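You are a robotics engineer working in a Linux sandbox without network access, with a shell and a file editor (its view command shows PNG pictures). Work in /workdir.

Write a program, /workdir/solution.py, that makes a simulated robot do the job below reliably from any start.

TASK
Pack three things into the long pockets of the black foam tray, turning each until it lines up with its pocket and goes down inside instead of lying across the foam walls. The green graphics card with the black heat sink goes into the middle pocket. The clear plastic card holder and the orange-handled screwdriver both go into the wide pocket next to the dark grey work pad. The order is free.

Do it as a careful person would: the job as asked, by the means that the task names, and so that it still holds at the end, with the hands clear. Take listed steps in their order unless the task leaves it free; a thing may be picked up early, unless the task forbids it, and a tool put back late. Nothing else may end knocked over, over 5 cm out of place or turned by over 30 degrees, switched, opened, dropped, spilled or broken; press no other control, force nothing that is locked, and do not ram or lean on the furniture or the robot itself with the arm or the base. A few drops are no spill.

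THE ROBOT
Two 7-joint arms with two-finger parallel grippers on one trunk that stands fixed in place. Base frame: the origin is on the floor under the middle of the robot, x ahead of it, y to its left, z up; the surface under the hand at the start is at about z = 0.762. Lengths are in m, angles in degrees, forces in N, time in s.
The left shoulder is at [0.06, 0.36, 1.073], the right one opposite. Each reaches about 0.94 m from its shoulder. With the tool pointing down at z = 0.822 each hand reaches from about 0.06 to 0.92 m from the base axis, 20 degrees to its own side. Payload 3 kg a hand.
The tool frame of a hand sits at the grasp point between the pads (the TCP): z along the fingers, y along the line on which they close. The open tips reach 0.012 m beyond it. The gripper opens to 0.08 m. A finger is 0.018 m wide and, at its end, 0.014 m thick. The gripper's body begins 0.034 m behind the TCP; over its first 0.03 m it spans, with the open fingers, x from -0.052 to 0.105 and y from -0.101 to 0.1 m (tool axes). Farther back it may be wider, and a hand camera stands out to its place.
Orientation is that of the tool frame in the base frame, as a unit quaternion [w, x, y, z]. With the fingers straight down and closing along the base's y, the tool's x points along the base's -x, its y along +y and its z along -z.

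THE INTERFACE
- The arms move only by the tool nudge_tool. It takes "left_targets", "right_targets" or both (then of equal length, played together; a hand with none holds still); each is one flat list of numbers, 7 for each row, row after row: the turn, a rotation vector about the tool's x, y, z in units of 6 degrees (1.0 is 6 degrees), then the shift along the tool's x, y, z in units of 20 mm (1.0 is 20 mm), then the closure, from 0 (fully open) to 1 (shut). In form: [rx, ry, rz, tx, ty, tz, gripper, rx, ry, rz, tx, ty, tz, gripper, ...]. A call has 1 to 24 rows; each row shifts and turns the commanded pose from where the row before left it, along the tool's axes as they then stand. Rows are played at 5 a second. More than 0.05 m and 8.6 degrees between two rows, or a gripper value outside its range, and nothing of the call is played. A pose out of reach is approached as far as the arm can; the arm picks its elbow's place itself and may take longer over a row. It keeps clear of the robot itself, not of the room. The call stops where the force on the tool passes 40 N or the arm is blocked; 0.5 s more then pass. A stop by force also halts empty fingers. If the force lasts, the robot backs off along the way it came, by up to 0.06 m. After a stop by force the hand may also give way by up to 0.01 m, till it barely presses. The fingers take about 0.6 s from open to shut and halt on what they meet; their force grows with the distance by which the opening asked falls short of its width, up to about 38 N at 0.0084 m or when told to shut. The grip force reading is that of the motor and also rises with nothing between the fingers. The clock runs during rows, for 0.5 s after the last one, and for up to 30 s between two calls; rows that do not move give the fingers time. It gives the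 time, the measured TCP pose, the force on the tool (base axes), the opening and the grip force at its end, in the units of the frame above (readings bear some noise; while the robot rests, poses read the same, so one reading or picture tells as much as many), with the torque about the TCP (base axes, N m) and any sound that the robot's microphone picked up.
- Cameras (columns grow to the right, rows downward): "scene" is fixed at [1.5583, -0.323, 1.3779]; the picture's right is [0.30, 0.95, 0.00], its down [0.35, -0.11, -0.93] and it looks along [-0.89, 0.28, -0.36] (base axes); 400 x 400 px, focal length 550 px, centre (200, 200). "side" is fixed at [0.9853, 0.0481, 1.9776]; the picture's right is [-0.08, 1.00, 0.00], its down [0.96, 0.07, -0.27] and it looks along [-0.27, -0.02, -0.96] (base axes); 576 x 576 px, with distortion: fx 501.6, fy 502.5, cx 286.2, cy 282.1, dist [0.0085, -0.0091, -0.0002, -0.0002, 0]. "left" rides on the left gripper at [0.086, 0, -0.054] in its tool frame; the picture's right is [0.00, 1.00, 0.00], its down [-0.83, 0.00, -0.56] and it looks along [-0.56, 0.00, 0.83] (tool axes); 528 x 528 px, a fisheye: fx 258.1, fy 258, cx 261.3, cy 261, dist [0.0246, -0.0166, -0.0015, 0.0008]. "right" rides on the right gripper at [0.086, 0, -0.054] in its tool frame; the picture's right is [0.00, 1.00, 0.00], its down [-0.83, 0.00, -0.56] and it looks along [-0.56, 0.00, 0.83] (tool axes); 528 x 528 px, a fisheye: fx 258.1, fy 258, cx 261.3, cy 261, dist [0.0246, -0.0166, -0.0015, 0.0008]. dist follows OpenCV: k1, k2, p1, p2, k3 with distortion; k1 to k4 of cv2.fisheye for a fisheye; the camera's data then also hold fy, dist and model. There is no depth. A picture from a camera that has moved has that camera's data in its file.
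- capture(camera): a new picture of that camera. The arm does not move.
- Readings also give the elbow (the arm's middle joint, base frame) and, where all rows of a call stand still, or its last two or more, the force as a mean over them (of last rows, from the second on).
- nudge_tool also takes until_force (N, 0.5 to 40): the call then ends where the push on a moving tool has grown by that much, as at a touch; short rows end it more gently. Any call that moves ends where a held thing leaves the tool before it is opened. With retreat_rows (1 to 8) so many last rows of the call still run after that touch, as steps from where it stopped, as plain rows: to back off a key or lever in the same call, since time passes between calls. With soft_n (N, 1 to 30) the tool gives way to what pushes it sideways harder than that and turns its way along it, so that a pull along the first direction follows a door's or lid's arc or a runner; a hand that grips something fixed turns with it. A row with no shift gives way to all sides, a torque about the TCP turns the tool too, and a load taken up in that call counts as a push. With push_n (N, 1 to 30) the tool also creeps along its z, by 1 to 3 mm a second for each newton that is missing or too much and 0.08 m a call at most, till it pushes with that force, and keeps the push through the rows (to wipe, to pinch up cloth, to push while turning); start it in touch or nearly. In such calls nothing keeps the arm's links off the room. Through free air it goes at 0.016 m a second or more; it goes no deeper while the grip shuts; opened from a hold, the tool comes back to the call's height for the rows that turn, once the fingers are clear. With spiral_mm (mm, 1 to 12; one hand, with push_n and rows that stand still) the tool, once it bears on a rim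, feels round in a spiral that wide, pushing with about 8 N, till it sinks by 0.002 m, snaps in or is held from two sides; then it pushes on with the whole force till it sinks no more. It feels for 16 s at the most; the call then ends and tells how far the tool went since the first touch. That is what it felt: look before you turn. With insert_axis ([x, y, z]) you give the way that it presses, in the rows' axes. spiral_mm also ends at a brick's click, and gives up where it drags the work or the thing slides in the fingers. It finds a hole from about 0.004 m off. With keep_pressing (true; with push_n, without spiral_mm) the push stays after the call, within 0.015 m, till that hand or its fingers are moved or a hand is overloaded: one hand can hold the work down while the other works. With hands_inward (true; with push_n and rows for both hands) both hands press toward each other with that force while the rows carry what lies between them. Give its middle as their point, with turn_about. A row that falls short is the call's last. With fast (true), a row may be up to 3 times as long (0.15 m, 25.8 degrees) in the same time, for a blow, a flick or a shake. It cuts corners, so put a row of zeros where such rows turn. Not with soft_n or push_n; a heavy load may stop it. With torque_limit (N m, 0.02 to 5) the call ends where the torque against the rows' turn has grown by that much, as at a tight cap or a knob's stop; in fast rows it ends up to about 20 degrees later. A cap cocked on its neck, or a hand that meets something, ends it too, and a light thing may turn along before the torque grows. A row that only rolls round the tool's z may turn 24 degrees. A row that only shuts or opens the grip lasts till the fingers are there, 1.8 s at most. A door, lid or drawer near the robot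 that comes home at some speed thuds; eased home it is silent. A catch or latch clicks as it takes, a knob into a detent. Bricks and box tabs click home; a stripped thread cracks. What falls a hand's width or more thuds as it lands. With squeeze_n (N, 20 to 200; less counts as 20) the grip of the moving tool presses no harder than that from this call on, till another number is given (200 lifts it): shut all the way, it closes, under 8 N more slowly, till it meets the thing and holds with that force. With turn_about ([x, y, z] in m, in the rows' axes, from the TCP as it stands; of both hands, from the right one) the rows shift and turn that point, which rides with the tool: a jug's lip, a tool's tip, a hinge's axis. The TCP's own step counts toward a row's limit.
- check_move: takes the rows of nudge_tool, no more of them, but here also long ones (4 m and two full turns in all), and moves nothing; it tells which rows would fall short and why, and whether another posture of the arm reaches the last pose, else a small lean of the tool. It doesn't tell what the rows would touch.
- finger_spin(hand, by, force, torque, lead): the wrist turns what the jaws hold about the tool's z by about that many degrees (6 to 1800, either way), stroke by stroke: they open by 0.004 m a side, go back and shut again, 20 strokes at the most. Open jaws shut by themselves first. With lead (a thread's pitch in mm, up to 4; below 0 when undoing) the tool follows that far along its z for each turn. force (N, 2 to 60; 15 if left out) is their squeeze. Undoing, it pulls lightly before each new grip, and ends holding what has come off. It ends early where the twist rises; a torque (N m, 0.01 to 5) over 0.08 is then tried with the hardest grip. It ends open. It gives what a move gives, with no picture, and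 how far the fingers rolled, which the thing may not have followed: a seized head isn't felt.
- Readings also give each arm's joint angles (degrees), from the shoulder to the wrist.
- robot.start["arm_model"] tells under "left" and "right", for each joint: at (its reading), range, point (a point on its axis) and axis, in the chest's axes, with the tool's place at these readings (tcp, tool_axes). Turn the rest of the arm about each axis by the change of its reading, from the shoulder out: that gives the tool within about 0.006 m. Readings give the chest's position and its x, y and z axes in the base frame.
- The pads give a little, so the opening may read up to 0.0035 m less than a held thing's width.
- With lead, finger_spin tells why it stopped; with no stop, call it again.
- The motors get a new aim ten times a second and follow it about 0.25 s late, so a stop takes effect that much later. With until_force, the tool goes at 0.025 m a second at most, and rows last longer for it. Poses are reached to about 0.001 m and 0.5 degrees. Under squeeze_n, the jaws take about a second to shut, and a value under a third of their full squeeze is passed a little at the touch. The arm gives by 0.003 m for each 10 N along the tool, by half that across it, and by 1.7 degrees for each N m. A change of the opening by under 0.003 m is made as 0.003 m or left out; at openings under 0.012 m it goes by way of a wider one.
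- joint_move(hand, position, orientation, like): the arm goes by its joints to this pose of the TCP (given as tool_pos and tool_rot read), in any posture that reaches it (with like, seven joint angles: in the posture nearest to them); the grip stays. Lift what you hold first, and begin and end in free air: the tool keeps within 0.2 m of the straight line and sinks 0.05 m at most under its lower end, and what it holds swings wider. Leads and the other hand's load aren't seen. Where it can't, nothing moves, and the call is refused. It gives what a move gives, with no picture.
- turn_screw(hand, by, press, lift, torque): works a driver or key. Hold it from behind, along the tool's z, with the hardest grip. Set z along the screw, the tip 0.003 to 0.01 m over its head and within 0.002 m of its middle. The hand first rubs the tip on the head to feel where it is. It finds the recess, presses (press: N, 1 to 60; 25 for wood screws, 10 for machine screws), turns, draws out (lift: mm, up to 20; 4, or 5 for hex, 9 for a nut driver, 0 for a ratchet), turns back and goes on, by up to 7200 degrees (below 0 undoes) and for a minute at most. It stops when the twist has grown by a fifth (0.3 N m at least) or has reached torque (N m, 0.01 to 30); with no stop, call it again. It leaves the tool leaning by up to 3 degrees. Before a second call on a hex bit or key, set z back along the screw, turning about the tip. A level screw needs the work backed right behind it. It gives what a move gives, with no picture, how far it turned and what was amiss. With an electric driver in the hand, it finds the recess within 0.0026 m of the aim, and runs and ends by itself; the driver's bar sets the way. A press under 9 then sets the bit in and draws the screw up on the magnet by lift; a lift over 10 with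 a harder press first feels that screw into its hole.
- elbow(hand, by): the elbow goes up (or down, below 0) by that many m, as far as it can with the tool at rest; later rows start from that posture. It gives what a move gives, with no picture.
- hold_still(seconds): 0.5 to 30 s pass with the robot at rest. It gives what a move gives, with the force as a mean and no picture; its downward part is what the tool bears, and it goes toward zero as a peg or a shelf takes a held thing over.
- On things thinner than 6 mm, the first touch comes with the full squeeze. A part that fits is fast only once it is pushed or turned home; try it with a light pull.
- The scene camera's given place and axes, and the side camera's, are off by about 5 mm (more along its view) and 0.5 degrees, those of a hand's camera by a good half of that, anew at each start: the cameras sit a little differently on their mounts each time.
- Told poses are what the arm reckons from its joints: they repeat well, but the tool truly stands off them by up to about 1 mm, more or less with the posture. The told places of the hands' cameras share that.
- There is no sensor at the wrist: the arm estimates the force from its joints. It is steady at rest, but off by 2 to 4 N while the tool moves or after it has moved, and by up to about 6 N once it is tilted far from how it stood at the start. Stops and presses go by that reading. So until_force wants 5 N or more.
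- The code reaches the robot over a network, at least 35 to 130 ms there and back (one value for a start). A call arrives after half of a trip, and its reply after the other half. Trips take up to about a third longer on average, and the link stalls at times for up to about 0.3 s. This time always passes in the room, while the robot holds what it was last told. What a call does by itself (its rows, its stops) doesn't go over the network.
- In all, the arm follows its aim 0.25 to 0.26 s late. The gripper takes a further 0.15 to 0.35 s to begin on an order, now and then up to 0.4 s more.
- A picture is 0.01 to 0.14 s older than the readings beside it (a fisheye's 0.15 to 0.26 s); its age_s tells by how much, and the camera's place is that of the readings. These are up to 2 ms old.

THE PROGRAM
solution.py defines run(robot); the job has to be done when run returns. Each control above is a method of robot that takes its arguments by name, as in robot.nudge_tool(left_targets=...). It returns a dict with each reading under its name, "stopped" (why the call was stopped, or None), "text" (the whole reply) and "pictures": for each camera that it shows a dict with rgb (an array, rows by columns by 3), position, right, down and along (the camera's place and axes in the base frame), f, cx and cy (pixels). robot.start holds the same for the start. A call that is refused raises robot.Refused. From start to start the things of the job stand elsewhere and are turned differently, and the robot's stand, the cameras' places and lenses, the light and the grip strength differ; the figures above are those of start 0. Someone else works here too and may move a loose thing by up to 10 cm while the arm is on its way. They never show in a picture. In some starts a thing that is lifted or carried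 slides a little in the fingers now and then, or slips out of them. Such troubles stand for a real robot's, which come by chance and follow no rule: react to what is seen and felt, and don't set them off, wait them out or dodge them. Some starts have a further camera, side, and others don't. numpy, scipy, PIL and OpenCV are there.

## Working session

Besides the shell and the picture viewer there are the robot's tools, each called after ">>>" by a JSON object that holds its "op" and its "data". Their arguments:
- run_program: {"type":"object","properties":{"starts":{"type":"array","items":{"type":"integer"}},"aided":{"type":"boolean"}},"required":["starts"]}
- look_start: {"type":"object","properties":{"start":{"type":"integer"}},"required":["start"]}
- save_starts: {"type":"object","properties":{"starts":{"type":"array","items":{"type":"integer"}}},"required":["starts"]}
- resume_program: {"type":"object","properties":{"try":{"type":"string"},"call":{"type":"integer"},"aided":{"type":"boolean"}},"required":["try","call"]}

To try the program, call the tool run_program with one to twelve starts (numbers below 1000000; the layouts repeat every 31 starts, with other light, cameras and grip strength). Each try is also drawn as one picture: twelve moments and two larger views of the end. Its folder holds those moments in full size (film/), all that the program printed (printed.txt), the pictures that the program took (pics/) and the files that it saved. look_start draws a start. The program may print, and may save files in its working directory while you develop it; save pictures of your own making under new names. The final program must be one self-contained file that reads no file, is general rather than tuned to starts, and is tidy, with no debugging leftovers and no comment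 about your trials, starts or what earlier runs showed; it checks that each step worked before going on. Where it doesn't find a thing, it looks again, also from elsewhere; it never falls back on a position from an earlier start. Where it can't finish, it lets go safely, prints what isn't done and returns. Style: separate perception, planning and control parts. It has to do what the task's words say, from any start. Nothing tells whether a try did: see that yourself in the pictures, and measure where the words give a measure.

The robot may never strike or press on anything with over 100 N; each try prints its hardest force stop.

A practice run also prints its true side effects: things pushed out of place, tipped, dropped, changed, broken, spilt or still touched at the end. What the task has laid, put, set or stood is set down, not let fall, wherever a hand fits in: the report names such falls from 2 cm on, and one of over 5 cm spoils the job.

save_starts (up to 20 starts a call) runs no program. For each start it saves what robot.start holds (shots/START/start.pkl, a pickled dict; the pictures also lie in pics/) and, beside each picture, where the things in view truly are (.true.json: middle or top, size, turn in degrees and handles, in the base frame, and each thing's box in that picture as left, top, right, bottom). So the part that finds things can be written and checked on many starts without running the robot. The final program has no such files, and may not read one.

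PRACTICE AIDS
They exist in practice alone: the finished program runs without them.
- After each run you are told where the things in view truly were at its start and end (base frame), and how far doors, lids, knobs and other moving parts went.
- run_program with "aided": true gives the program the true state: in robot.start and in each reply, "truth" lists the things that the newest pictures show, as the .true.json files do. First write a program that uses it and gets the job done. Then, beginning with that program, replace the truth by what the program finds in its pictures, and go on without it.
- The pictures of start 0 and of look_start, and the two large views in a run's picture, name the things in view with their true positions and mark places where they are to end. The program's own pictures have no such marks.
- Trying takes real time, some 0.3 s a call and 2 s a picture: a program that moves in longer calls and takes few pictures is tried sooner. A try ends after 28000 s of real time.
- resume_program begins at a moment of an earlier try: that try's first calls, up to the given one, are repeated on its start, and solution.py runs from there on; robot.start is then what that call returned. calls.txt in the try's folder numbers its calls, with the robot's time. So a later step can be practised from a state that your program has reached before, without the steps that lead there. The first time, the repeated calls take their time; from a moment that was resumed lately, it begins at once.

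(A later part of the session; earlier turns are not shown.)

```bash
cd /workdir; cat src/d_plan.py
```

```text
# ======================================================================================
# Planning
# ======================================================================================
# Choices are ranked by costs: about 1 is a slight risk, infinity rules a choice out.

BACK_OFF = shift(z=-0.06)  # from a grasp to the pose from which the hand looks at it
HAND_GAP = 0.003  # left between the gripper and the foam when a thing is let go
LEAST_RELEASE = 0.006  # by so much the fingers open at least to let go
REGRIP_COST = 3.0
CROWDING = np.array([np.inf, 3.0, 1.5, 0.6, 0.2, 0.05, 0.0])  # by the number of margins kept


def crowding(gaps, needed=-0.001):
    """Cost of coming near the terrain sideways."""
    return CROWDING[(gaps >= needed).sum(-1)]


class Arm:
    """Kinematics of one arm, with balls that cover its links."""
    STRAIGHTEST = np.radians(28)  # the elbow is not stretched farther

    def __init__(self, start, side):
        model, chest = start["arm_model"][side], compose(np.transpose(start["chest axes"]), start["chest position"])
        self.home, self.limits = np.radians(model["at"]), np.radians(model["range"])
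        self.limits[3, 0] = self.STRAIGHTEST
        self.pivots, self.axes = apply(chest, np.array(model["point"])), np.array(model["axis"]) @ chest[:3, :3].T
        self.axes /= np.linalg.norm(self.axes, axis=1, keepdims=True)
        self.tool = chest @ compose(Rotation.from_matrix(np.transpose(model["tool_axes"])).as_matrix(), model["tcp"])
        self.frame = np.eye(4)  # of the robot's base
        self.wrist = apply(inverse(self.tool), self.pivots[4:5])[0]
        straight = self.links(np.where(np.arange(7) == 3, self.STRAIGHTEST, self.home)[None])[0, 4]
        self.span = np.linalg.norm(apply(straight, self.pivots[4:5]) - self.pivots[1])
        self.cover(-1 if side == "left" else 1)

    def cover(self, inward):
        shoulder, upper, elbow, wrist = self.pivots[1:5]
        along = self.axes[4] * np.sign(self.axes[4] @ (wrist - elbow))
        across, down = inward * self.axes[5], self.tool[:3, 2]
        flange = self.tool[:3, 3] + self.wrist[2] * down
        balls = [(2, upper, 0.065), (3, elbow - 0.055 * self.axes[3], 0.06), (3, elbow + 0.055 * self.axes[3], 0.06),
                 (4, wrist - 0.3 * along, 0.06), (4, wrist - 0.22 * along, 0.06),
                 (4, wrist - 0.17 * along + 0.04 * across, 0.05), (4, wrist - 0.12 * along + 0.085 * across, 0.04),
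                 (4, wrist - 0.07 * along + 0.085 * across, 0.04), (4, wrist + 0.075 * across, 0.058),
                 (5, wrist, 0.055), (5, (wrist + flange) / 2, 0.05), (5, flange - 0.03 * down, 0.052),
                 (5, flange + 0.01 * down, 0.05), (6, flange + 0.055 * down, 0.047)]
        self.ball_links, self.ball_middles, radii = (np.array(column) for column in zip(*balls))
        underside = [(0, 0, -1)] + [(np.cos(a) * np.cos(dip), np.sin(a) * np.cos(dip), -np.sin(dip))
                                    for dip in (0, 0.75) for a in np.arange(8) * np.pi / 4]
        self.ball_skins = radii[:, None, None] * np.array(underside)

    @property
    def shoulder(self):
        return apply(self.frame, self.pivots[1:2])[0]

    def links(self, joints):
        """How each link has moved from the home posture: (n, 7, 4, 4)."""
        turns = Rotation.from_rotvec(((joints - self.home)[..., None] * self.axes).reshape(-1, 3))
        turns = turns.as_matrix().reshape(-1, 7, 3, 3)
        moves = compose(turns, self.pivots - (turns @ self.pivots[..., None])[..., 0])
        moves[:, 0] = self.frame @ moves[:, 0]
        for joint in range(1, 7):
            moves[:, joint] = moves[:, joint - 1] @ moves[:, joint]
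        return moves

    def solve(self, joints, tools, rounds):
        """Damped least squares from the given joints; gives the joints and whether they reach."""
        for remaining in range(rounds, -1, -1):
            links = self.links(joints)
            now = links[:, 6] @ self.tool
            error = np.hstack([(tools - now)[:, :3, 3], rotation_between(now, tools)])
            reached = np.linalg.norm(error * (1, 1, 1, 0.1, 0.1, 0.1), axis=1) < 0.0007
            if reached.all() or not remaining:
                return joints, reached
            axes = (links[..., :3, :3] @ self.axes[..., None])[..., 0]
            pivots = (links[..., :3, :3] @ self.pivots[..., None])[..., 0] + links[..., :3, 3]
            rates = np.concatenate([np.cross(axes, now[:, None, :3, 3] - pivots), axes], 2)
            damped = rates.transpose(0, 2, 1) @ rates + 1e-4 * np.eye(6)
            step = (rates @ np.linalg.solve(damped, error[..., None]))[..., 0]
            step *= np.minimum(1, 0.35 / (np.abs(step).max(1, keepdims=True) + 1e-9))
            joints = np.clip(joints + step, *self.limits.T)

    def swivel(self, joints):
        """By how many degrees the elbow is swung aside from its highest place."""
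        links = self.links(joints[None])[0]
        elbow, wrist = (apply(links[i], self.pivots[i:i + 1])[0] - self.shoulder for i in (3, 4))
        normal, level = np.cross(wrist, elbow), np.cross(wrist, (0, 0, 1))
        return np.degrees(np.arccos(min(1, normal @ level / np.linalg.norm(normal) / np.linalg.norm(level))))

    def outlook(self, tools):
        """Without solving: the spare reach at these poses, and about how the last joint stands."""
        x, y, z = ((self.shoulder - tools[..., None, :3, 3]) @ tools[..., :3, :3])[..., 0, :].T
        spare = self.span - np.hypot(np.hypot(x, y) - np.hypot(*self.wrist[:2]), z - self.wrist[2])
        roll = self.home[6] - (self.axes[6] @ self.tool[:3, 2]) * (np.arctan2(y, x) - np.arctan2(*self.wrist[1::-1]))
        return spare, self.limits[6].mean() + wrapped(roll - self.limits[6].mean())

    def strain(self, tools):
        """Cost of poses near the end of the reach or of the last joint's range."""
        spare, roll = self.outlook(tools)
        turn_left = np.degrees(np.minimum(roll - self.limits[6, 0], self.limits[6, 1] - roll))
        cost = 2 * np.maximum(0, 1 - spare / 0.02) ** 2 + 2 * np.maximum(0, 1 - turn_left / 45) ** 2
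        return np.where((spare > 0) & (turn_left > 8) & (tilt(tools) < 58), cost, np.inf)

    def crowding(self, joints, terrain):
        links = self.links(joints)[:, self.ball_links]
        middles = (links[..., :3, :3] @ self.ball_middles[..., None])[..., 0] + links[..., :3, 3]
        skins = (middles[:, :, None] + self.ball_skins).reshape(len(joints), -1, 3)
        return 3 * crowding(terrain.gaps(skins), 0.005)

    def usual_joints(self, tools):
        """Joints from which solving for these poses leads to the posture with the elbow up."""
        home_way, ways = self.tool[:3, 3] - self.pivots[1], (inverse(self.frame) @ tools)[:, :3, 3] - self.pivots[1]
        joints = np.tile(self.home, (len(ways), 1))
        joints[:, 0] += self.axes[0, 2] * (np.arctan2(ways[:, 1], ways[:, 0]) - np.arctan2(home_way[1], home_way[0]))
        joints[:, 6] = self.outlook(tools)[1]
        return joints

    def posture_cost(self, terrain, stages, joints):
        """Cost of the links coming near the terrain while the tool goes through these poses."""
        joints = self.usual_joints(stages[0]) if joints is None else np.tile(joints, (len(stages[0]), 1))
        cost = np.zeros(len(joints))
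        for tools in stages:
            joints, reached = self.solve(joints, tools, 14)
            cost = np.maximum(cost, np.where(reached, self.crowding(joints, terrain), np.inf))
        return cost


def with_postures(arm, terrain, costs, count, *stages, joints=None):
    """The costs with those of the arm's posture; all but the `count` cheapest are ruled out.

    The arm comes from the given joints or, with none, stands in its usual posture."""
    best = np.argsort(costs)[:count]
    best = best[np.isfinite(costs[best])]
    total = np.full(len(costs), np.inf)
    if len(best):
        total[best] = costs[best] + arm.posture_cost(terrain, [stage[best] for stage in stages], joints)
    return total


def plan_route(arm, joints, start, goal, points, terrain):
    """A way up, across and down for the tool and the points that ride on it.

    Gives its legs, each with whether it is well clear of everything; or None."""
    twist = rotation_between(start, goal)
    spins = (twist[2], twist[2] - 2 * np.pi * np.sign(twist[2])) if abs(twist[2]) > 0.5 else (twist[2],)
    routes, costs = [], []
    shares = np.linspace(0, 1, 29)[:, None]
    for spin, lift, pull in itertools.product(spins, (None, 0.0, 0.02, 0.05, 0.1, 0.18, 0.28), (0.0, 0.06, 0.18)):
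        ends = np.array([start, goal])
        if lift is not None:
            rises = ends[:, 2, 3].max() + lift - ends[:, 2, 3]
            inward = (arm.shoulder - ends[:, :3, 3]) * (1, 1, 0)
            ends[:, :3, 3] += rises[:, None] * ((0, 0, 1) + 5 * pull * inward)
        across = blend(ends[0], compose(turn("z", np.degrees(-spin))[:3, :3] @ goal[:3, :3], ends[1, :3, 3]), shares)
        across[:, :3, :3] = Rotation.from_rotvec(shares * (0, 0, spin)).as_matrix() @ across[:, :3, :3]
        inward = (arm.shoulder - across[14, :3, 3]) * (1, 1, 0)
        across[:, :3, 3] += pull * np.sin(np.pi * shares) * inward / np.linalg.norm(inward)
        route = np.vstack([blend(start, ends[0], np.arange(6) / 6), across, blend(ends[1], goal, np.arange(1, 7) / 6)])
        routes.append(route)
        costs.append(4 * distance_between(route[1:], route[:-1]).sum() + 0.3 * abs(spin))
    routes, costs = np.array(routes), np.array(costs)
    gaps = terrain.room(routes, points)
    kept = (gaps >= MARGINS[TIGHT:]).sum(-1)
    start_allows = np.minimum(gaps[:, :1, 0], 0) - 0.001
    costs += np.where(gaps[..., 0] >= start_allows, (len(MARGINS) - 1 - kept) ** 1.5 * 0.2, np.inf).sum(1)
    tracked, posture = np.tile(joints, (len(routes), 1)), []
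    for tools in routes.transpose(1, 0, 2, 3)[1:]:
        tracked, reached = arm.solve(tracked, tools, 4)
        posture.append(np.minimum(arm.crowding(tracked, terrain), 40))
        costs += np.where(reached, 0.3 * posture[-1], np.inf)
    costs[(np.array(posture)[6:] >= 40).any(0)] = np.inf
    best = costs.argmin()
    if not np.isfinite(costs[best]):
        return None
    clear = (kept[best] >= ROOMY) & (np.r_[0, np.array(posture)[:, best]] < 1)
    return [(routes[best, leg], clear[leg].all()) for leg in (slice(0, 7), slice(6, 35), slice(34, 41))]


def plan_look(arms, tools_now, terrain, targets, earlier=()):
    """The arm and the tool pose for a good view of the target points, unlike the earlier ones."""
    middle = (targets.min(0) + targets.max(0)) / 2
    usual = 0.13 + 1.0 * np.linalg.norm(targets - middle, axis=1).max()
    tools, costs = [], []
    for yaw, slant, lean, factor in itertools.product(range(0, 360, 15), (10, 25, 40), (0, 15), (0.8, 1.0, 1.3)):
        eye = middle + factor * usual * (turn("z", yaw) @ turn("y", -slant))[:3, 2]
        attitude = (turn("z", yaw) @ turn("y", -lean) @ DOWN)[:3, :3]
        tools.append(compose(attitude, eye - attitude @ CAMERA_PLACE))
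        costs.append(2 * abs(factor - 1) + ((slant - lean - 15) / 30) ** 2 + lean / 40
                     + sum(4 * max(0, 1 - np.linalg.norm(eye - other) / 0.15) for other in earlier))
    tools = np.array(tools)
    costs = np.array(costs) + 6 * terrain.hides(apply(tools, CAMERA_PLACE[None])[:, 0], targets).mean(1)
    rays = apply(inverse(tools), targets) - CAMERA_PLACE
    aslant = np.degrees(np.arccos(rays @ CAMERA_AXIS / np.linalg.norm(rays, axis=-1)))
    costs += 20 * ((aslant > 42) | (rays[..., 0] < -1.1 * rays[..., 2])).mean(1)
    costs += 10 * crowding(terrain.room(tools, hand_points(OPEN)), 0.04)
    choices = []
    for side, arm in arms.items():
        effort = distance_between(tools_now[side], tools) + degrees_between(tools_now[side], tools) / 150
        total = with_postures(arm, terrain, costs + effort + arm.strain(tools), 60, tools)
        choices.append((total.min(), side, tools[total.argmin()]))
    cost, side, tool = min(choices, key=lambda choice: choice[0])
    return (side, tool) if np.isfinite(cost) else None


def pick_costs(arm, terrain, tools, openings):
    """Cost of coming in to each of these grasp poses with the fingers open so far."""
    costs = np.maximum(arm.strain(tools), arm.strain(tools @ BACK_OFF))
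    for opening in np.unique(openings):
        chosen = np.isfinite(costs) & (openings == opening)
        way_in = tools[chosen, None] @ blend(np.eye(4), BACK_OFF, (0, 0.2, 0.5, 1))
        costs[chosen] += crowding(terrain.room(way_in, hand_points(opening)).min(1))
    return costs


def plan_picks(arm, now, terrain, thing, pose, failed):
    """The grasps by which an arm, whose tool is at `now`, can take the thing; cheapest first.

    failed: tool poses at which grasps have failed; the like of them are shunned."""
    tools = pose @ np.array([grasp.pose for grasp in thing.grasps])
    costs = pick_costs(arm, terrain, tools, np.array([grasp.opening for grasp in thing.grasps]))
    costs += np.minimum(1.5, 10 * distance_between(now, tools @ BACK_OFF) + degrees_between(now, tools) / 30)
    for tool in failed:
        unlike = np.hypot(distance_between(tool, tools) / 0.03, degrees_between(tool, tools) / 20)
        costs += 4 * np.maximum(0, 1 - unlike)
    costs = with_postures(arm, terrain, costs + [grasp.cost for grasp in thing.grasps], 200, tools @ BACK_OFF, tools)
    return [(costs[i], thing.grasps[i]) for i in np.argsort(costs) if np.isfinite(costs[i])]


@dataclass
class Placement:
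    cost: float
    hover: np.ndarray  # tool pose from which the thing is lowered
    tool: np.ndarray  # tool pose at which it is let go
    pose: np.ndarray  # of the thing then
    numbers: np.ndarray = None  # those from which plan_packing made it


def plan_packing(arm, terrain, clutter, thing, held, width, earlier=None, joints=None):
    """The best way to lay a thing, held at this pose in the tool, in its pocket; or None.

    Seven numbers tell a way: how far along the pocket, to which side, the thing's yaw, pitch and
    roll, its swing between the pads, and which end comes first. They are bred from random ones
    or from the `earlier` ones."""
    flat = thing.rests[thing.rest_for(held)]
    attitudes = np.array([flat, ABOUT @ flat])
    low, high = np.array([0, -1, -10, -22, -22, 0, 0]), np.array([0.25, 1, 10, 22, 22, thing.swing, 1.99])
    hand = hand_points(width + LEAST_RELEASE + 0.004)
    fingers = finger_sections(width + 0.004).reshape(-1, 3)

    def judge(numbers):
        along, aside, *_, swing, end = numbers.T
        poses = turn("ZYX", numbers[:, 2:5]) @ attitudes[end.astype(int)]
        tools = poses @ inverse(turn("y", np.sign(held[0, 0]) * swing[:, None]) @ held)
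        entering = np.hstack([apply(poses, thing.corners), apply(tools, fingers)])
        least, most = entering.min(1), entering.max(1)
        play = np.maximum(0, (np.ptp(thing.pocket) - (most - least)[:, 1]) / 2 - 0.005)
        moves = np.stack([0.006 + along - least[:, 0],
                          np.mean(thing.pocket) - (least + most)[:, 1] / 2 + aside * play,
                          POCKET_FLOOR - least[:, 2]], 1)
        poses[:, :3, 3] += moves
        tools[:, :3, 3] += moves
        hopeful = arm.outlook(tools)[0] > -0.005
        numbers, poses, tools = numbers[hopeful], poses[hopeful], tools[hopeful]
        own_gaps = terrain.room(poses, thing.points)
        gaps = np.minimum(own_gaps, terrain.room(tools, hand) - HAND_GAP)
        poses, tools = raised(poses, -gaps[:, 0]), raised(tools, -gaps[:, 0])
        hovers = raised(poses @ inverse(held), FOAM_TOP + 0.02 - apply(poses, thing.corners)[..., 2].min(1))
        fall = (apply(poses, thing.middle[None]) - apply(flat, thing.middle[None]))[:, 0, 2] - POCKET_FLOOR
        points = apply(poses, thing.points)
        perch = (points[..., 2] - terrain.above(points, TIGHT)).max(1) - POCKET_FLOOR
        covered = clutter.query(points[:, ::2, :2], distance_upper_bound=0.004)[0] < 1
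        costs = sum([(fall / 0.025) ** 2 + np.where(fall < 0.043, 0, 50),
                     (perch / 0.013) ** 2 + 5 * covered.mean(1),
                     (own_gaps - gaps)[:, 0] / 0.015,  # how far it is held off what it is to lie on
                     0.1 * crowding(gaps, gaps[:, :1] - 0.004) + crowding(terrain.room(hovers, hand)),
                     4 * numbers[:, 0] + ((numbers[:, 1:6] / (2, 10, 30, 16, 45)) ** 2).sum(1),
                     0.7 * np.maximum(arm.strain(tools), arm.strain(hovers))])
        costs = with_postures(arm, terrain, costs, 60, hovers, tools, joints=joints)
        return [Placement(costs[i], hovers[i], tools[i], poses[i], numbers[i]) for i in np.where(np.isfinite(costs))[0]]

    if earlier is None:
        numbers = RANDOM.uniform(low, high, (1500, 7))
        numbers[:, 1:5] *= RANDOM.uniform(0, 1, (1500, 4)) ** (1, 2, 0.5, 1)
    else:
        numbers = earlier + RANDOM.normal(0, 0.04, (300, 7)) * (high - low) * (np.arange(7) < 6)
    best = []
    for scatter in (0.12, 0.07, 0.04, 0.02, 0.0):
        best = sorted(best + judge(np.clip(numbers, low, high)), key=lambda placement: placement.cost)[:12]
        if not best:
            return None
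        numbers = np.repeat([placement.numbers for placement in best], 300 // len(best), 0)
        numbers[:, :6] += RANDOM.normal(0, scatter, (len(numbers), 6)) * (high - low)[:6]
    return best[0] if best[0].cost < 20 else None


def is_on_bench(thing, poses):
    (near, far), (end, _) = BENCH
    x, y, z = np.moveaxis(apply(poses, thing.corners), -1, 0)
    return ((x > near + 0.03) & (x < far) & (y > end + 0.04)).all(-1) & (abs(z.min(-1) - BENCH_TOP) < 0.002)


def bench_spots(thing, rest):
    """Poses in which a thing may be laid on the bench for a new grip, all in the rest with this number."""
    (near, far), (end, _) = BENCH
    spots = pose_grid(grid((near + 0.08, far - 0.07), (end + 0.1, 0.35), 0.04, BENCH_TOP), thing.rests[rest],
                      np.arange(0, 360, 20)).astype(float)
    return spots[is_on_bench(thing, spots)]


def laying_costs(arm, terrain, thing, spots, held, width):
    """Cost of laying the thing, held at this pose in the tool, at each of the spots."""
    tools = spots @ inverse(held)
    return (pick_costs(arm, terrain, tools, np.full(len(spots), min(OPEN, width + 0.02)))
            + 10 * crowding(terrain.room(spots, thing.points), -0.003))


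def plan_laying(arm, terrain, thing, held, width, near):
    """A way to lay a held thing on the bench, as near as may be to the pose `near`; or None."""
    spots = bench_spots(thing, thing.rest_for(held))
    if is_on_bench(thing, near):
        spots = np.vstack([spots, near[None]])
    tools = raised(spots @ inverse(held), 0.001)
    costs = (laying_costs(arm, terrain, thing, spots, held, width)
             + 40 * distance_between(near, spots) + degrees_between(near, spots) / 15)
    costs = with_postures(arm, terrain, costs, 60, tools @ BACK_OFF, tools)
    best = costs.argmin()
    if not np.isfinite(costs[best]):
        return None
    return Placement(costs[best], tools[best] @ BACK_OFF, tools[best], spots[best])


def plan_descent(terrain, placement, held, width):
    """Tool poses from the hover to the release: down, then the swing between the pads, if any."""
    unswung, shares = placement.pose @ inverse(held), np.linspace(0, 1, 25)
    way = np.vstack([blend(placement.hover, unswung, shares), blend(unswung, placement.tool, shares[2::2])])
    return raised(way, np.clip(HAND_GAP - terrain.room(way, hand_points(width))[:, 0], 0.0005, 0.03))


@dataclass
class Transfer:
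    """Take the thing by this grasp and pack it or, with a spot, lay it there for a new grip."""
    cost: float
    side: str
    grasp: Grasp
    placement: Placement = None
    spot: np.ndarray = None


def plan_transfer(arms, tools_now, terrain, clutter, thing, pose, packings, failed):
    """The best next move for a thing that lies at this pose, or None.

    packings: a store of the placements already worked out for it on this terrain."""
    def packing(side, grasp):
        key = side, grasp.squared.tobytes()
        if key not in packings:
            packings[key] = plan_packing(arms[side], terrain, clutter, thing, inverse(grasp.squared), grasp.width)
        return packings[key]

    def distinct(ranked, count):
        first = {}
        for cost, grasp in ranked:
            first.setdefault(grasp.squared.tobytes(), (cost, grasp))
        return list(first.values())[:count]

    @functools.cache
    def promising_spots(rest):
        """The best spots on the bench, each with the cost of getting there and of packing from there."""
        spots = bench_spots(thing, rest)
        costs = np.full(len(spots), np.inf)
        grasps = sorted((grasp for grasp in thing.grasps if thing.rest_for(inverse(grasp.squared)) == rest),
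                        key=lambda grasp: grasp.cost)
        for side, (cost, grasp) in itertools.product(arms, distinct([(grasp.cost, grasp) for grasp in grasps], 10)):
            if packing(side, grasp):
                costs = np.minimum(costs, cost + packing(side, grasp).cost + pick_costs(
                    arms[side], terrain, spots @ grasp.pose, np.full(len(spots), grasp.opening)))
        costs += 3 * distance_between(pose, spots) + degrees_between(pose, spots) / 200
        best = np.argsort(costs)[:300]
        return spots[best], costs[best]

    picks = [(side, *pick) for side, arm in arms.items()
             for pick in distinct(plan_picks(arm, tools_now[side], terrain, thing, pose, failed), 8)]
    choices = [Transfer(cost + packing(side, grasp).cost, side, grasp, packing(side, grasp))
               for side, cost, grasp in picks if packing(side, grasp)]
    if min((choice.cost for choice in choices), default=np.inf) > REGRIP_COST + 2:
        for side, cost, grasp in picks:
            held = inverse(grasp.squared)
            spots, onward = promising_spots(thing.rest_for(held))
            costs = onward + laying_costs(arms[side], terrain, thing, spots, held, grasp.width)
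            costs = with_postures(arms[side], terrain, costs, 30, spots @ grasp.squared)
            choices.append(Transfer(cost + costs.min() + REGRIP_COST, side, grasp, spot=spots[costs.argmin()]))
    best = min(choices, key=lambda choice: choice.cost, default=None)
    return best if best and np.isfinite(best.cost) else None
```

```bash
cd /workdir; cat src/e_ctrl.py
```

```text
# ======================================================================================
# Control
# ======================================================================================

POCKET_FLOORS = np.vstack([grid((0.03, 0.27), (low + 0.02, high - 0.02), 0.04, POCKET_FLOOR + 0.005)
                           for low, high in (WIDE_POCKET, MIDDLE_POCKET)])
# Where a lost thing is looked for, one look for each.
SEARCH_STRETCHES = [grid((-0.3, -0.05), (-0.1, 0.2), 0.05, BENCH_TOP + 0.01),
                    grid((-0.3, -0.05), (0.2, 0.5), 0.05, BENCH_TOP + 0.01),
                    grid((-0.3, -0.05), (0.5, 0.7), 0.05, BENCH_TOP + 0.01),
                    grid((0.0, 0.3), (-0.2, 0.14), 0.05, FOAM_TOP),
                    grid((0.03, 0.3), (-0.17, -0.11), 0.03, POCKET_FLOOR + 0.01),
                    grid((0.03, 0.3), (-0.03, 0.03), 0.03, POCKET_FLOOR + 0.01),
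                    grid((-0.02, 0.05), (0.12, 0.45), 0.05, PAD_TOP + 0.01)]


class Trouble(Exception):
    """A step did not go as planned."""


def is_near(a, b):
    return distance_between(a, b) < 0.025 and degrees_between(a, b) < 17


def paced(way, metres, degrees, gentle_end=0.0):
    """Poses along a way, one for each row: at most so far apart, and closer toward both ends."""
    efforts = np.maximum(distance_between(way[:-1], way[1:]) / metres, degrees_between(way[:-1], way[1:]) / degrees)
    marks = np.r_[0, np.cumsum(efforts + 1e-9)]
    stops, left = [], marks[-1]
    while left > 0.01:
        stops.append(marks[-1] - left)
        left -= min(1.0, 0.35 * len(stops), 0.3 + 0.35 * max(0.0, left - gentle_end / metres))
    stops = np.array(stops[1:] + [marks[-1]])
    after = np.clip(np.searchsorted(marks, stops), 1, len(marks) - 1)
    return blend(way[after - 1], way[after], (stops - marks[after - 1]) / (marks[after] - marks[after - 1]))


class Hand:
    """One arm with its gripper and camera."""

    def __init__(self, robot, readings, side):
        self.robot, self.readings, self.side = robot, readings, side
        self.arm = Arm(robot.start, side)
        self.closure = 0.0
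        self.gripped = None  # width of what it holds
        self.parked = False
        self.told_mount = inverse(self.pose) @ self.camera_pose(robot.start["pictures"][side])
        self.mount = find_mount(robot.start["pictures"][side], self.told_mount)

    def reading(self, name):
        return np.array(self.readings[f"{self.side}_{name}"], float)

    @property
    def pose(self):
        attitude = Rotation.from_quat(np.roll(self.reading("tool_rot"), -1)).as_matrix()
        return self.arm.frame @ compose(attitude, self.reading("tool_pos"))

    @property
    def width(self):
        return float(self.reading("width"))

    @property
    def joints(self):
        return np.radians(self.reading("joint angles"))

    def camera_pose(self, picture):
        axes = np.transpose([picture[name] for name in ("right", "down", "along")])
        return self.arm.frame @ compose(Rotation.from_matrix(axes).as_matrix(), picture["position"])

    def view(self, picture):
        tool = self.camera_pose(picture) @ inverse(self.told_mount)
        return View(picture, tool @ self.mount, tool, self.width).mask_hand()

    def look(self):
        return self.view(self.robot.capture(camera=self.side)["pictures"][self.side])

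    def take(self, control, **arguments):
        """Use one of the robot's controls and keep its readings; gives why it stopped, or None."""
        try:
            self.readings.update(control(**arguments))
        except self.robot.Refused as refusal:
            raise Trouble(f"a move was refused: {refusal}") from refusal
        if self.gripped and self.width < 0.8 * self.gripped:
            self.gripped = None
            raise Trouble("it has slipped")
        return self.readings["stopped"]

    def play(self, poses, **options):
        """Go through the poses, a row for each; gives why the robot stopped, or None."""
        self.parked = False
        for first in range(0, len(poses), 24):
            chain = np.vstack([self.pose[None], poses[first:first + 24]])
            moves = inverse(chain[:-1]) @ chain[1:]
            turns = np.degrees(Rotation.from_matrix(moves[:, :3, :3]).as_rotvec())
            rows = np.c_[turns / 6, moves[:, :3, 3] / 0.02, np.full(len(moves), self.closure)]
            options[f"{self.side}_targets"] = rows.ravel().tolist()
            stopped = self.take(self.robot.nudge_tool, **options)
            if stopped:
                return stopped
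        return None

    def glide(self, way):
        """Go along a way through free air."""
        poses = paced(np.vstack([self.pose[None], way]), *((0.03, 6) if self.gripped else (0.04, 7)))
        stopped = self.play(np.vstack([poses, poses[-1:]]))
        if stopped or distance_between(self.pose, way[-1]) > 0.01:
            raise Trouble(f"the {self.side} hand did not get through: {stopped or 'out of reach'}")

    def creep(self, way, slack=0.004, gentle_end=0.0, force=7):
        """Go slowly along a way till its end or a touch; whether the tool has come within `slack` of the end.

        A stop short of that is tried once more, since the force reading is a rough one."""
        for _ in range(2):
            stopped = self.play(paced(np.vstack([self.pose[None], way]), 0.005, 2, gentle_end), until_force=force)
            if distance_between(self.pose, way[-1]) < slack:
                return True
            if not stopped or "blocked" in stopped:
                break
            passed = np.argmin(distance_between(self.pose, way) + degrees_between(self.pose, way) / 400)
            way = way[min(len(way) - 1, passed + 1):]
        return False

    def back_out(self, goal):
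        """Draw the empty fingers out to a pose, narrowing them if they bind."""
        for force in (12, 18, 25):
            if self.creep(goal[None], slack=0.01, force=force):
                return
            self.open(max(self.width - 0.004, 0.013))
        raise Trouble(f"the {self.side} hand is stuck")

    def raise_elbow(self):
        """Undo the sideways drift of the elbow that long moves of the tool bring about."""
        if self.arm.swivel(self.joints) > 12:
            self.take(self.robot.elbow, hand=self.side, by=0.2)

    def open(self, width):
        self.gripped, self.closure = None, float(np.clip(1 - width / OPEN, 0, 1))
        if abs(self.width - width) > 0.002:
            self.play(self.pose[None])

    def shut(self):
        """Shut the fingers; gives the width of what they hold, or None."""
        self.gripped, self.closure = None, 1.0
        self.play(self.pose[None])
        self.gripped = self.width if self.width > 0.001 else None
        return self.gripped


class Packer:
    """Does the job, and keeps what is known about where the things lie."""

    def __init__(self, robot):
        readings = dict(robot.start)
        self.hands = {side: Hand(robot, readings, side) for side in ("left", "right")}
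        self.arms = {side: hand.arm for side, hand in self.hands.items()}
        self.things = [graphics_card(), screwdriver(), card_holder()]
        self.poses = {}  # where each thing was last seen or is expected
        self.seen = set()  # the things whose pose a picture has borne out since they were last handled
        self.clutter = None
        self.failed_grasps = []
        self.search_eyes = []  # from where the thing at hand has been looked for
        self.first_pictures = robot.start["pictures"]

    # ---- knowledge

    def terrain(self, without=None):
        return Terrain([(thing, pose) for thing, pose in self.poses.items() if thing is not without])

    def terrain_under(self, thing):
        """The terrain with those things that were laid down before this one."""
        return Terrain(itertools.takewhile(lambda lying: lying[0] is not thing, self.poses.items()))

    def tools(self):
        return {side: hand.pose for side, hand in self.hands.items()}

    def rebase(self, tray, views):
        """Make the frame in which all is reckoned that of the tray, just found at this pose."""
        change = inverse(tray)
        for arm in self.arms.values():
            arm.frame = change @ arm.frame
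        for view in views:
            view.camera, view.tool = change @ view.camera, change @ view.tool
        self.poses = {thing: change @ pose for thing, pose in self.poses.items()}

    def expect_under(self, thing, pose):
        """Expect a thing on top of whatever lies under this pose."""
        del self.poses[thing]
        self.poses[thing] = self.terrain().lay(thing, pose)

    def sight(self, thing, views, everywhere=False, slants=LEVEL):
        """Find a thing in the views, about where it is expected or everywhere; whether it shows."""
        terrain, expected = self.terrain_under(thing), self.poses.get(thing)
        area = WORK_AREA if everywhere or expected is None else expected[:2, 3:] + (-0.14, 0.14)
        pose, score = best_fit(thing, views, terrain, guess_lying(thing, views, terrain, *area, slants))
        likely = expected is None and pose is not None and lies_in_the_open(thing, pose)
        if expected is not None:
            near_pose, near_score = best_fit(thing, views, terrain, [expected])
            if near_score > max(thing.sure_score - BENEFIT_OF_DOUBT, score - 0.1):
                pose, score, likely = near_pose, near_score, True
        if score < thing.sure_score - likely * BENEFIT_OF_DOUBT:
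            return False
        self.poses[thing] = pose
        self.seen.add(thing)
        return True

    def is_done(self, thing):
        return thing in self.seen and is_packed(thing, self.poses[thing])

    # ---- moving about

    def travel(self, hand, goal, load=None, held=None):
        """Take a hand, and what it holds, to a pose in free air."""
        points = hand_points(hand.width)
        if load:
            points = np.vstack([points, apply(held, load.points)])
        route = plan_route(hand.arm, hand.joints, hand.pose, goal, points, self.terrain(load))
        if route is None:
            raise Trouble(f"there is no free way for the {hand.side} hand")
        for way, clear in route:
            if distance_between(way[0], way[-1]) < 0.0005 and degrees_between(way[0], way[-1]) < 0.3:
                continue
            if clear:
                hand.glide(way[1:])
            elif not hand.creep(way[1:]):
                raise Trouble(f"the {hand.side} hand has touched something on its way")
        hand.raise_elbow()

    def park(self, hand):
        if not hand.parked:
            self.travel(hand, hand.arm.frame @ shift(0.33, 0.45 if hand.side == "left" else -0.42, 1.16) @ DOWN)
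            hand.parked = True

    def hand_for_work(self, side):
        """The hand on that side, once the other one is out of its way."""
        self.park(self.hands["left" if side == "right" else "right"])
        return self.hands[side]

    def look_at(self, targets, earlier=()):
        """A view of the target points, from elsewhere than the earlier places of the camera."""
        choice = plan_look(self.arms, self.tools(), self.terrain(), targets, earlier)
        if choice is None:
            raise Trouble("no hand can get a view")
        hand = self.hand_for_work(choice[0])
        self.travel(hand, choice[1])
        hand.open(OPEN)
        return hand.look()

    # ---- finding

    def survey(self):
        """Find the tray, the things and what already lies in the pockets."""
        views = [hand.view(self.first_pictures[side]) for side, hand in self.hands.items()]
        tray = find_tray(views)
        for change in (shift(z=0.07), shift(-0.08, 0, 0.03), shift(0.12)):
            if tray is None:
                for hand in self.hands.values():
                    hand.creep((change @ hand.pose)[None])
                views = [hand.look() for hand in self.hands.values()]
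                tray = find_tray(views)
        if tray is None:
            raise Trouble("the tray is not to be seen")
        self.rebase(tray, views)
        for thing in self.things:
            self.sight(thing, views)
        views = []
        for _ in range(3):
            views.append(self.look_at(POCKET_FLOORS, [view.camera[:3, 3] for view in views]))
            tray = tray_offset(views[-1])
            if tray is not None:
                self.rebase(tray, views)
                self.clutter = cKDTree(find_clutter(views[-1])[:, :2])
                for thing in self.things:
                    self.sight(thing, views[-1:])
                return
        raise Trouble("the pockets are not to be seen from close by")

    def search(self, thing):
        """Look for a thing from several places, first where it is expected, till it shows."""
        stretches, closer_looks = list(SEARCH_STRETCHES), 0
        if thing in self.poses:
            expected = self.poses[thing]
            stretches.sort(key=lambda points: np.linalg.norm(points - expected[:3, 3], axis=1).min())
            around = grid(*(expected[:2, 3:] + (-0.08, 0.08)), 0.04)
            around[:, 2] = 0.02 - BARE_STATION.above(around, SHRUNK)
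            around = around[around[:, 2] < PAD_TOP + 0.03]
            closer_looks = 2 if len(around) else 0
            stretches = [around] * closer_looks + stretches
        for number, targets in enumerate(stretches):
            try:
                view = self.look_at(targets, self.search_eyes)
            except Trouble:
                continue
            self.search_eyes.append(view.camera[:3, 3])
            if self.sight(thing, [view], everywhere=number > 0):
                return True
            if number < closer_looks and self.sight(thing, [view], slants=SLANTS):
                return True
        return False

    # ---- handling

    def close_in(self, thing):
        """Bring a hand just above the thing, for a grasp planned on a look from about there."""
        terrain, packings, looked_from = self.terrain(thing), {}, None
        for _ in range(5):
            transfer = plan_transfer(self.arms, self.tools(), terrain, self.clutter, thing, self.poses[thing],
                                     packings, self.failed_grasps)
            self.seen.discard(thing)
            if transfer is None:
                raise Trouble("no hand can take it as it lies")
            hand, hover = self.hand_for_work(transfer.side), self.poses[thing] @ transfer.grasp.pose @ BACK_OFF
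            self.travel(hand, hover)
            hand.open(transfer.grasp.opening)
            if looked_from is not None and is_near(looked_from, hover):
                return hand, transfer
            if not self.sight(thing, [hand.look()]):
                raise Trouble("it is no longer where it was")
            looked_from = hand.pose
        raise Trouble("its place is not sure")

    def pick(self, hand, thing, grasp):
        """Go in, shut the fingers on the thing and lift it."""
        tool = self.poses[thing] @ grasp.pose
        there = hand.creep(blend(tool @ BACK_OFF, tool, np.linspace(0.1, 1, 12)), gentle_end=0.005)
        if not (there and hand.shut() and abs(hand.gripped - grasp.width) < 0.006):
            self.failed_grasps.append(tool)
            hand.open(grasp.opening)
            hand.back_out(tool @ BACK_OFF)
            raise Trouble("the fingers have not got it")
        if not hand.creep(blend(hand.pose, tool @ BACK_OFF, np.linspace(0.1, 1, 10)), slack=0.01, force=12):
            self.failed_grasps.append(tool)
            raise Trouble("it is caught on something")

    def check_held(self, thing, held, view):
        """The thing's pose in the tool as the view shows it."""
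        fits = [fit_held(thing, view, held, *leeway) for leeway in ((0.0006, 1), (0.003, 6), (0.006, 20))]
        held, score = max(fits, key=lambda fit: fit[1] + 0.05 * (fit is fits[0]))
        if score < HELD_SEEN:
            raise Trouble("it does not sit in the fingers as it should")
        return held

    def put(self, hand, thing, held, placement, spot):
        """Carry a held thing to its pocket or, without a placement there, to a spot on the bench."""
        terrain, misses = self.terrain(thing), 0
        for _ in range(10):
            view = hand.look()
            held = self.check_held(thing, held, view)
            if placement is not None:
                placement = self.replan(hand, terrain, thing, held, view, placement)
            chosen = placement or plan_laying(hand.arm, terrain, thing, held, hand.gripped, spot)
            if chosen is None:
                raise Trouble("there is no place for it")
            try:
                self.travel(hand, chosen.hover, thing, held)
                if placement is not None and not is_near(view.tool, placement.hover):
                    continue
                descent = plan_descent(terrain, chosen, held, hand.gripped)
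                down = hand.creep(descent, slack=0.012, gentle_end=0.006)
            finally:
                self.expect_under(thing, hand.pose @ held)
            if down:
                self.let_go(hand, chosen.hover)
                self.poses[thing] = chosen.pose
                return
            hand.creep(descent[:1])
            self.clutter = cKDTree(np.vstack([self.clutter.data, apply(chosen.pose, thing.skin)[:, :2]]))
            misses += 1
            placement = replace(placement, numbers=None) if placement and misses < 3 else None
        raise Trouble("it does not go down")

    def replan(self, hand, terrain, thing, held, view, placement):
        """The placement for the thing as it is held now; from over the pocket, the rims are sighted anew."""
        joints = None
        if is_near(view.tool, placement.hover):
            view.mask_held(apply(held, thing.skin))
            hand.arm.frame = shift(y=-rims_offset(view)) @ hand.arm.frame
            joints = hand.joints
        task = hand.arm, terrain, self.clutter, thing, held, hand.gripped
        return plan_packing(*task, placement.numbers, joints) or plan_packing(*task, None, joints)

    def let_go(self, hand, hover):
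        """Open as far as there is room, and draw the fingers out toward the hover pose."""
        widths = np.minimum(hand.gripped + np.array([0.022, 0.016, 0.012, 0.009]), OPEN)
        fingers = np.array([finger_points(width + 0.006) for width in widths])
        roomy = BARE_STATION.gaps(apply(hand.pose, fingers))[:, 0] > -0.003
        hand.open(widths[roomy.argmax()] if roomy.any() else hand.gripped + LEAST_RELEASE)
        hand.back_out(compose(hand.pose[:3, :3], hover[:3, 3]))

    def set_down(self, hand):
        """Lower what a hand holds till it meets something or the gripper nearly does, and let go."""
        hover = hand.pose
        room = BARE_STATION.room(hover, hand_points(hand.width + LEAST_RELEASE))[0] - HAND_GAP
        hand.creep(raised(hover, -max(room, 0.001))[None], slack=0.02, gentle_end=0.02)
        self.let_go(hand, hover)

    def free_hands(self):
        """Set down whatever a hand still holds, right under it, and lift the hands off the work."""
        for hand in self.hands.values():
            with contextlib.suppress(Trouble):
                if hand.closure == 1.0 and hand.shut():
                    self.set_down(hand)
            with contextlib.suppress(Trouble):
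                rise = FOAM_TOP + 0.03 - hand.pose[2, 3]
                if rise > 0.01 and BARE_STATION.room(hand.pose, hand_points(hand.width))[-1] < 0.02:
                    hand.back_out(raised(hand.pose, rise))
                if hand.closure == 1.0 and not hand.gripped:
                    hand.open(0.03)

    def pack(self, thing):
        """Move a thing, by as many grips as it takes, till it is seen in its pocket."""
        for _ in range(9):
            try:
                if thing not in self.seen and not self.search(thing):
                    print(f"The {thing.name} is not to be found.")
                    return
                if self.is_done(thing):
                    return
                hand, transfer = self.close_in(thing)
                spot = self.poses[thing] if transfer.spot is None else transfer.spot
                self.pick(hand, thing, transfer.grasp)
                self.search_eyes.clear()
                self.put(hand, thing, inverse(transfer.grasp.squared), transfer.placement, spot)
                hand.open(OPEN)
                self.sight(thing, [hand.look()])
            except Trouble as trouble:
                print(f"Trouble with the {thing.name}: {trouble}.")
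                self.free_hands()

    def run(self):
        self.survey()
        for _ in range(3):
            for thing in self.things:
                self.pack(thing)
            view = self.look_at(POCKET_FLOORS)
            for thing in self.things:
                self.sight(thing, [view])
            if all(self.is_done(thing) for thing in self.things):
                return


def run(robot):
    packer = Packer(robot)
    try:
        packer.run()
    except Trouble as trouble:
        print(f"Stopped: {trouble}.")
    for hand in packer.hands.values():
        try:
            packer.park(hand)
        except Trouble as trouble:
            print(f"Could not draw back: {trouble}.")
    left = [thing.name for thing in packer.things if not packer.is_done(thing)]
    print(f"Not packed: {', '.join(left)}." if left else "All three things are packed.")
```

```bash
cd /workdir/dev; python lg.py 20.143:14,15,15n,16,17,18n; cat footer.py | head -150
```

```text
# ---------------- development only ----------------
import pickle as _pk, time as _tm, traceback as _tb
_LOG=[]; _ST={}; _OUT=[]; _print=print
def print(*a):
    s=' '.join(map(str,a)); _OUT.append(s)
    if not s.startswith(('[','   ')) or 'left the tool' in s or 'blocked' in s or 'its limit' in s or 'sound' in s.lower(): _print(s[:400] if 'Traceback' not in s else s[-900:])
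def _d(p): return 'None' if p is None else f"{(p[:3,3]*1000).round(1).tolist()} ypr{Rotation.from_matrix(p[:3,:3]).as_euler('ZYX',degrees=True).round(1).tolist()}"
def _wrap(obj,name,fmt):
    f=obj[name] if isinstance(obj,dict) else getattr(obj,name)
    def g(*a,**k):
        t=_tm.process_time()
        try: r=f(*a,**k)
        except Trouble as e:
            print(f"   !! {name}: {e}"); raise
        m=fmt(r,*a,**k)
        if m: print(f"[{_ST['r'].get('time_s',0):.0f}s c{_ST['n']}] {name}: {m} ({_tm.process_time()-t:.1f})")
        return r
    if isinstance(obj,dict): obj[name]=g
    else: setattr(obj,name,g)
class _Rob:
    def __init__(s,r): s.r=r; s.start=r.start; s.Refused=r.Refused; _ST['r']=r.start; _ST['n']=0
    def __getattr__(s,n):
        def g(**k):
            r=_drop(s.r,k) if n=='nudge_tool' else None
            r=r or getattr(s.r,n)(**k); _ST['n']+=1
            if n=='capture': _ST['truth']=r.get('truth')
            else:
                _ST['r']=r
                if r.get('stopped'):
                    h=k.get('hand','left' if 'left_targets' in k else 'right')
                    print(f"   stop c{_ST['n']}: {r['stopped'][8:80]} F {r[h+'_contact_force']} w {r[h+'_width']} z {r[h+'_tool_pos'][2]}")
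                snd=[l for l in r.get('text','').split('\n') if 'sound' in l.lower()]
                if snd: print('   ',snd)
            return r
        return g
DROP=dict(name=None,n=0); ONLY=None
#CONFIG
_DR=np.random.default_rng()
def _drop(rob,k):
    if not DROP['n'] or _ST.get('thing')!=DROP['name']: return
    side='left' if 'left_targets' in k else 'right'; h=_ST['p'].hands[side]
    if not h.gripped: return
    if 'mode' not in DROP:
        DROP['mode']=_DR.choice(DROP.get('modes',['cross','cross','cross','high','hover'])); DROP['x']=_DR.uniform(-.11,.03); DROP['z0']=h.pose[2,3]
    rows=np.reshape(k[side+'_targets'],(-1,7)).copy(); p=h.pose
    for i,r in enumerate(rows):
        p0=p; p=p@compose(Rotation.from_rotvec(np.radians(6*r[:3])).as_matrix(),r[3:6]*.02); m=DROP['mode']
        if (m=='cross' and p[0,3]>DROP['x'] and p[2,3]>.89) or (m=='high' and p[2,3]>.91) or (m=='hover' and p[0,3]>0 and p0[2,3]>.9>=p[2,3]):
            rows[i:,6]=1-(h.gripped+.014)/.08; k=dict(k); k[side+'_targets']=rows[:i+4].ravel().tolist(); rob.nudge_tool(**k)
            rob.nudge_tool(**{side+'_targets':[0,0,0,0,0,0,rows[i,6]]*3})
            print('DROP',m,_d(p@inverse(DOWN))); DROP['n']-=1; del DROP['mode']
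            return rob.nudge_tool(**{side+'_targets':[0,0,0,0,0,0,1]})
_pack=Packer.pack
def _pk2(s,t):
    _ST['thing']=t.name
    if ONLY and t.name not in ONLY: return
    _pack(s,t)
Packer.pack=_pk2
def _look(v,hand):
    _LOG.append(dict(n=_ST['n'],side=hand.side,picture=v.picture,camera=v.camera,tool=v.tool,width=v.width,frame=hand.arm.frame,truth=_ST.get('truth'),poses={t.name:p for t,p in _ST['p'].poses.items()},gripped=hand.gripped))
    return f"#{len(_LOG)-1} {hand.side} tool {_d(v.tool@inverse(DOWN))} q {np.degrees(hand.joints).round().tolist()}"
G=globals()
_wrap(Hand,'look',_look)
_wrap(G,'find_tray',lambda r,*a:_d(r)); _wrap(G,'tray_offset',lambda r,v,*d:_d(r)+(f" sc {match(TRAY,[v],r[None],.0012)[0]:.2f}" if r is not None else ''))
_fl=fit_lying; _SC=[]
def fit_lying(*a,**k):
    r=_fl(*a,**k); _SC.append(r); return r
def _sight(r,s,t,v,**k):
    sc=[round(float(x[1]),2) for x in _SC]; _SC.clear()
    if _LOG: _LOG[-1].setdefault('fits',{})[t.name]=(s.poses.get(t),r,max(sc+[0]))
    return f"{t.name} {r} {_d(s.poses.get(t))} {sc}"
_wrap(Packer,'sight',_sight)
_fh=fit_held; _HC=[]
def fit_held(*a,**k):
    r=_fh(*a,**k); _HC.append(round(float(r[1]),2)); return r
def _ch(r,s,t,held,v):
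    sc=list(_HC); _HC.clear(); _LOG[-1]['held']=(t.name,r); return f"{t.name} change {_d(r@inverse(held))} {sc} w {v.width}"
_wrap(Packer,'check_held',_ch)
_wrap(G,'plan_transfer',lambda r,*a:'None' if r is None else f"{r.side} cost {r.cost:.1f} grasp {_d(r.grasp.pose@inverse(DOWN))} open {r.grasp.opening} spot {_d(r.spot)}")
_wrap(G,'plan_descent',lambda r,t,p,*a:f"cost {p.cost:.1f} thing {_d(p.pose)} tool {_d(p.tool@inverse(DOWN))} swing {None if p.numbers is None else round(p.numbers[5])}")
_wrap(Hand,'creep',lambda r,h,w,**k:f"{r} short {distance_between(h.pose,w[-1])*1000:.1f} F {h.reading('contact_force').tolist()} w {h.width}" if distance_between(h.pose,w[-1])>0.002 or 'gentle_end' in k else None)
_wrap(G,'rims_offset',lambda r,v:f'{r*1000:.1f}')
_re=Hand.raise_elbow; _pr=plan_route
def plan_route(arm,joints,*a):
    r=_pr(arm,joints,*a); q=joints[None]
    if r:
        for way,_ in r:
            for t in way[1:]: q,_=arm.solve(q,t[None],4)
    _ST['pq']=q[0]; return r
def _raise(h):
    q=h.joints; t=_ST['r']['time_s']; p=h.pose; _re(h)
    if abs(h.joints-q).max()>0 or abs(_ST['pq']-q).max()>.15: print(f"[{t:.0f}s] elbow {h.side} pred {np.degrees(_ST['pq']).round().tolist()} real {np.degrees(q).round().tolist()} sw {h.arm.swivel(q):.0f} -> {np.degrees(h.joints).round().tolist()} sw {h.arm.swivel(h.joints):.0f} dt {_ST['r']['time_s']-t:.1f} moved {distance_between(p,h.pose)*1000:.1f}")
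Hand.raise_elbow=_raise
_wrap(Hand,'shut',lambda r,h:f"w {h.width}")
_run=run; _pi=Packer.__init__
def _init(s,r): _ST['p']=s; _pi(s,r)
Packer.__init__=_init
def run(robot):
    try: _run(_Rob(robot))
    except Exception: print(_tb.format_exc())
    finally:
        print('time',_ST['r'].get('time_s'),'calls',_ST['n'],'cpu',round(_tm.process_time())); _pk.dump(_LOG,open('log.pkl','wb')); open('trace.txt','w').write('\n'.join(_OUT))
```

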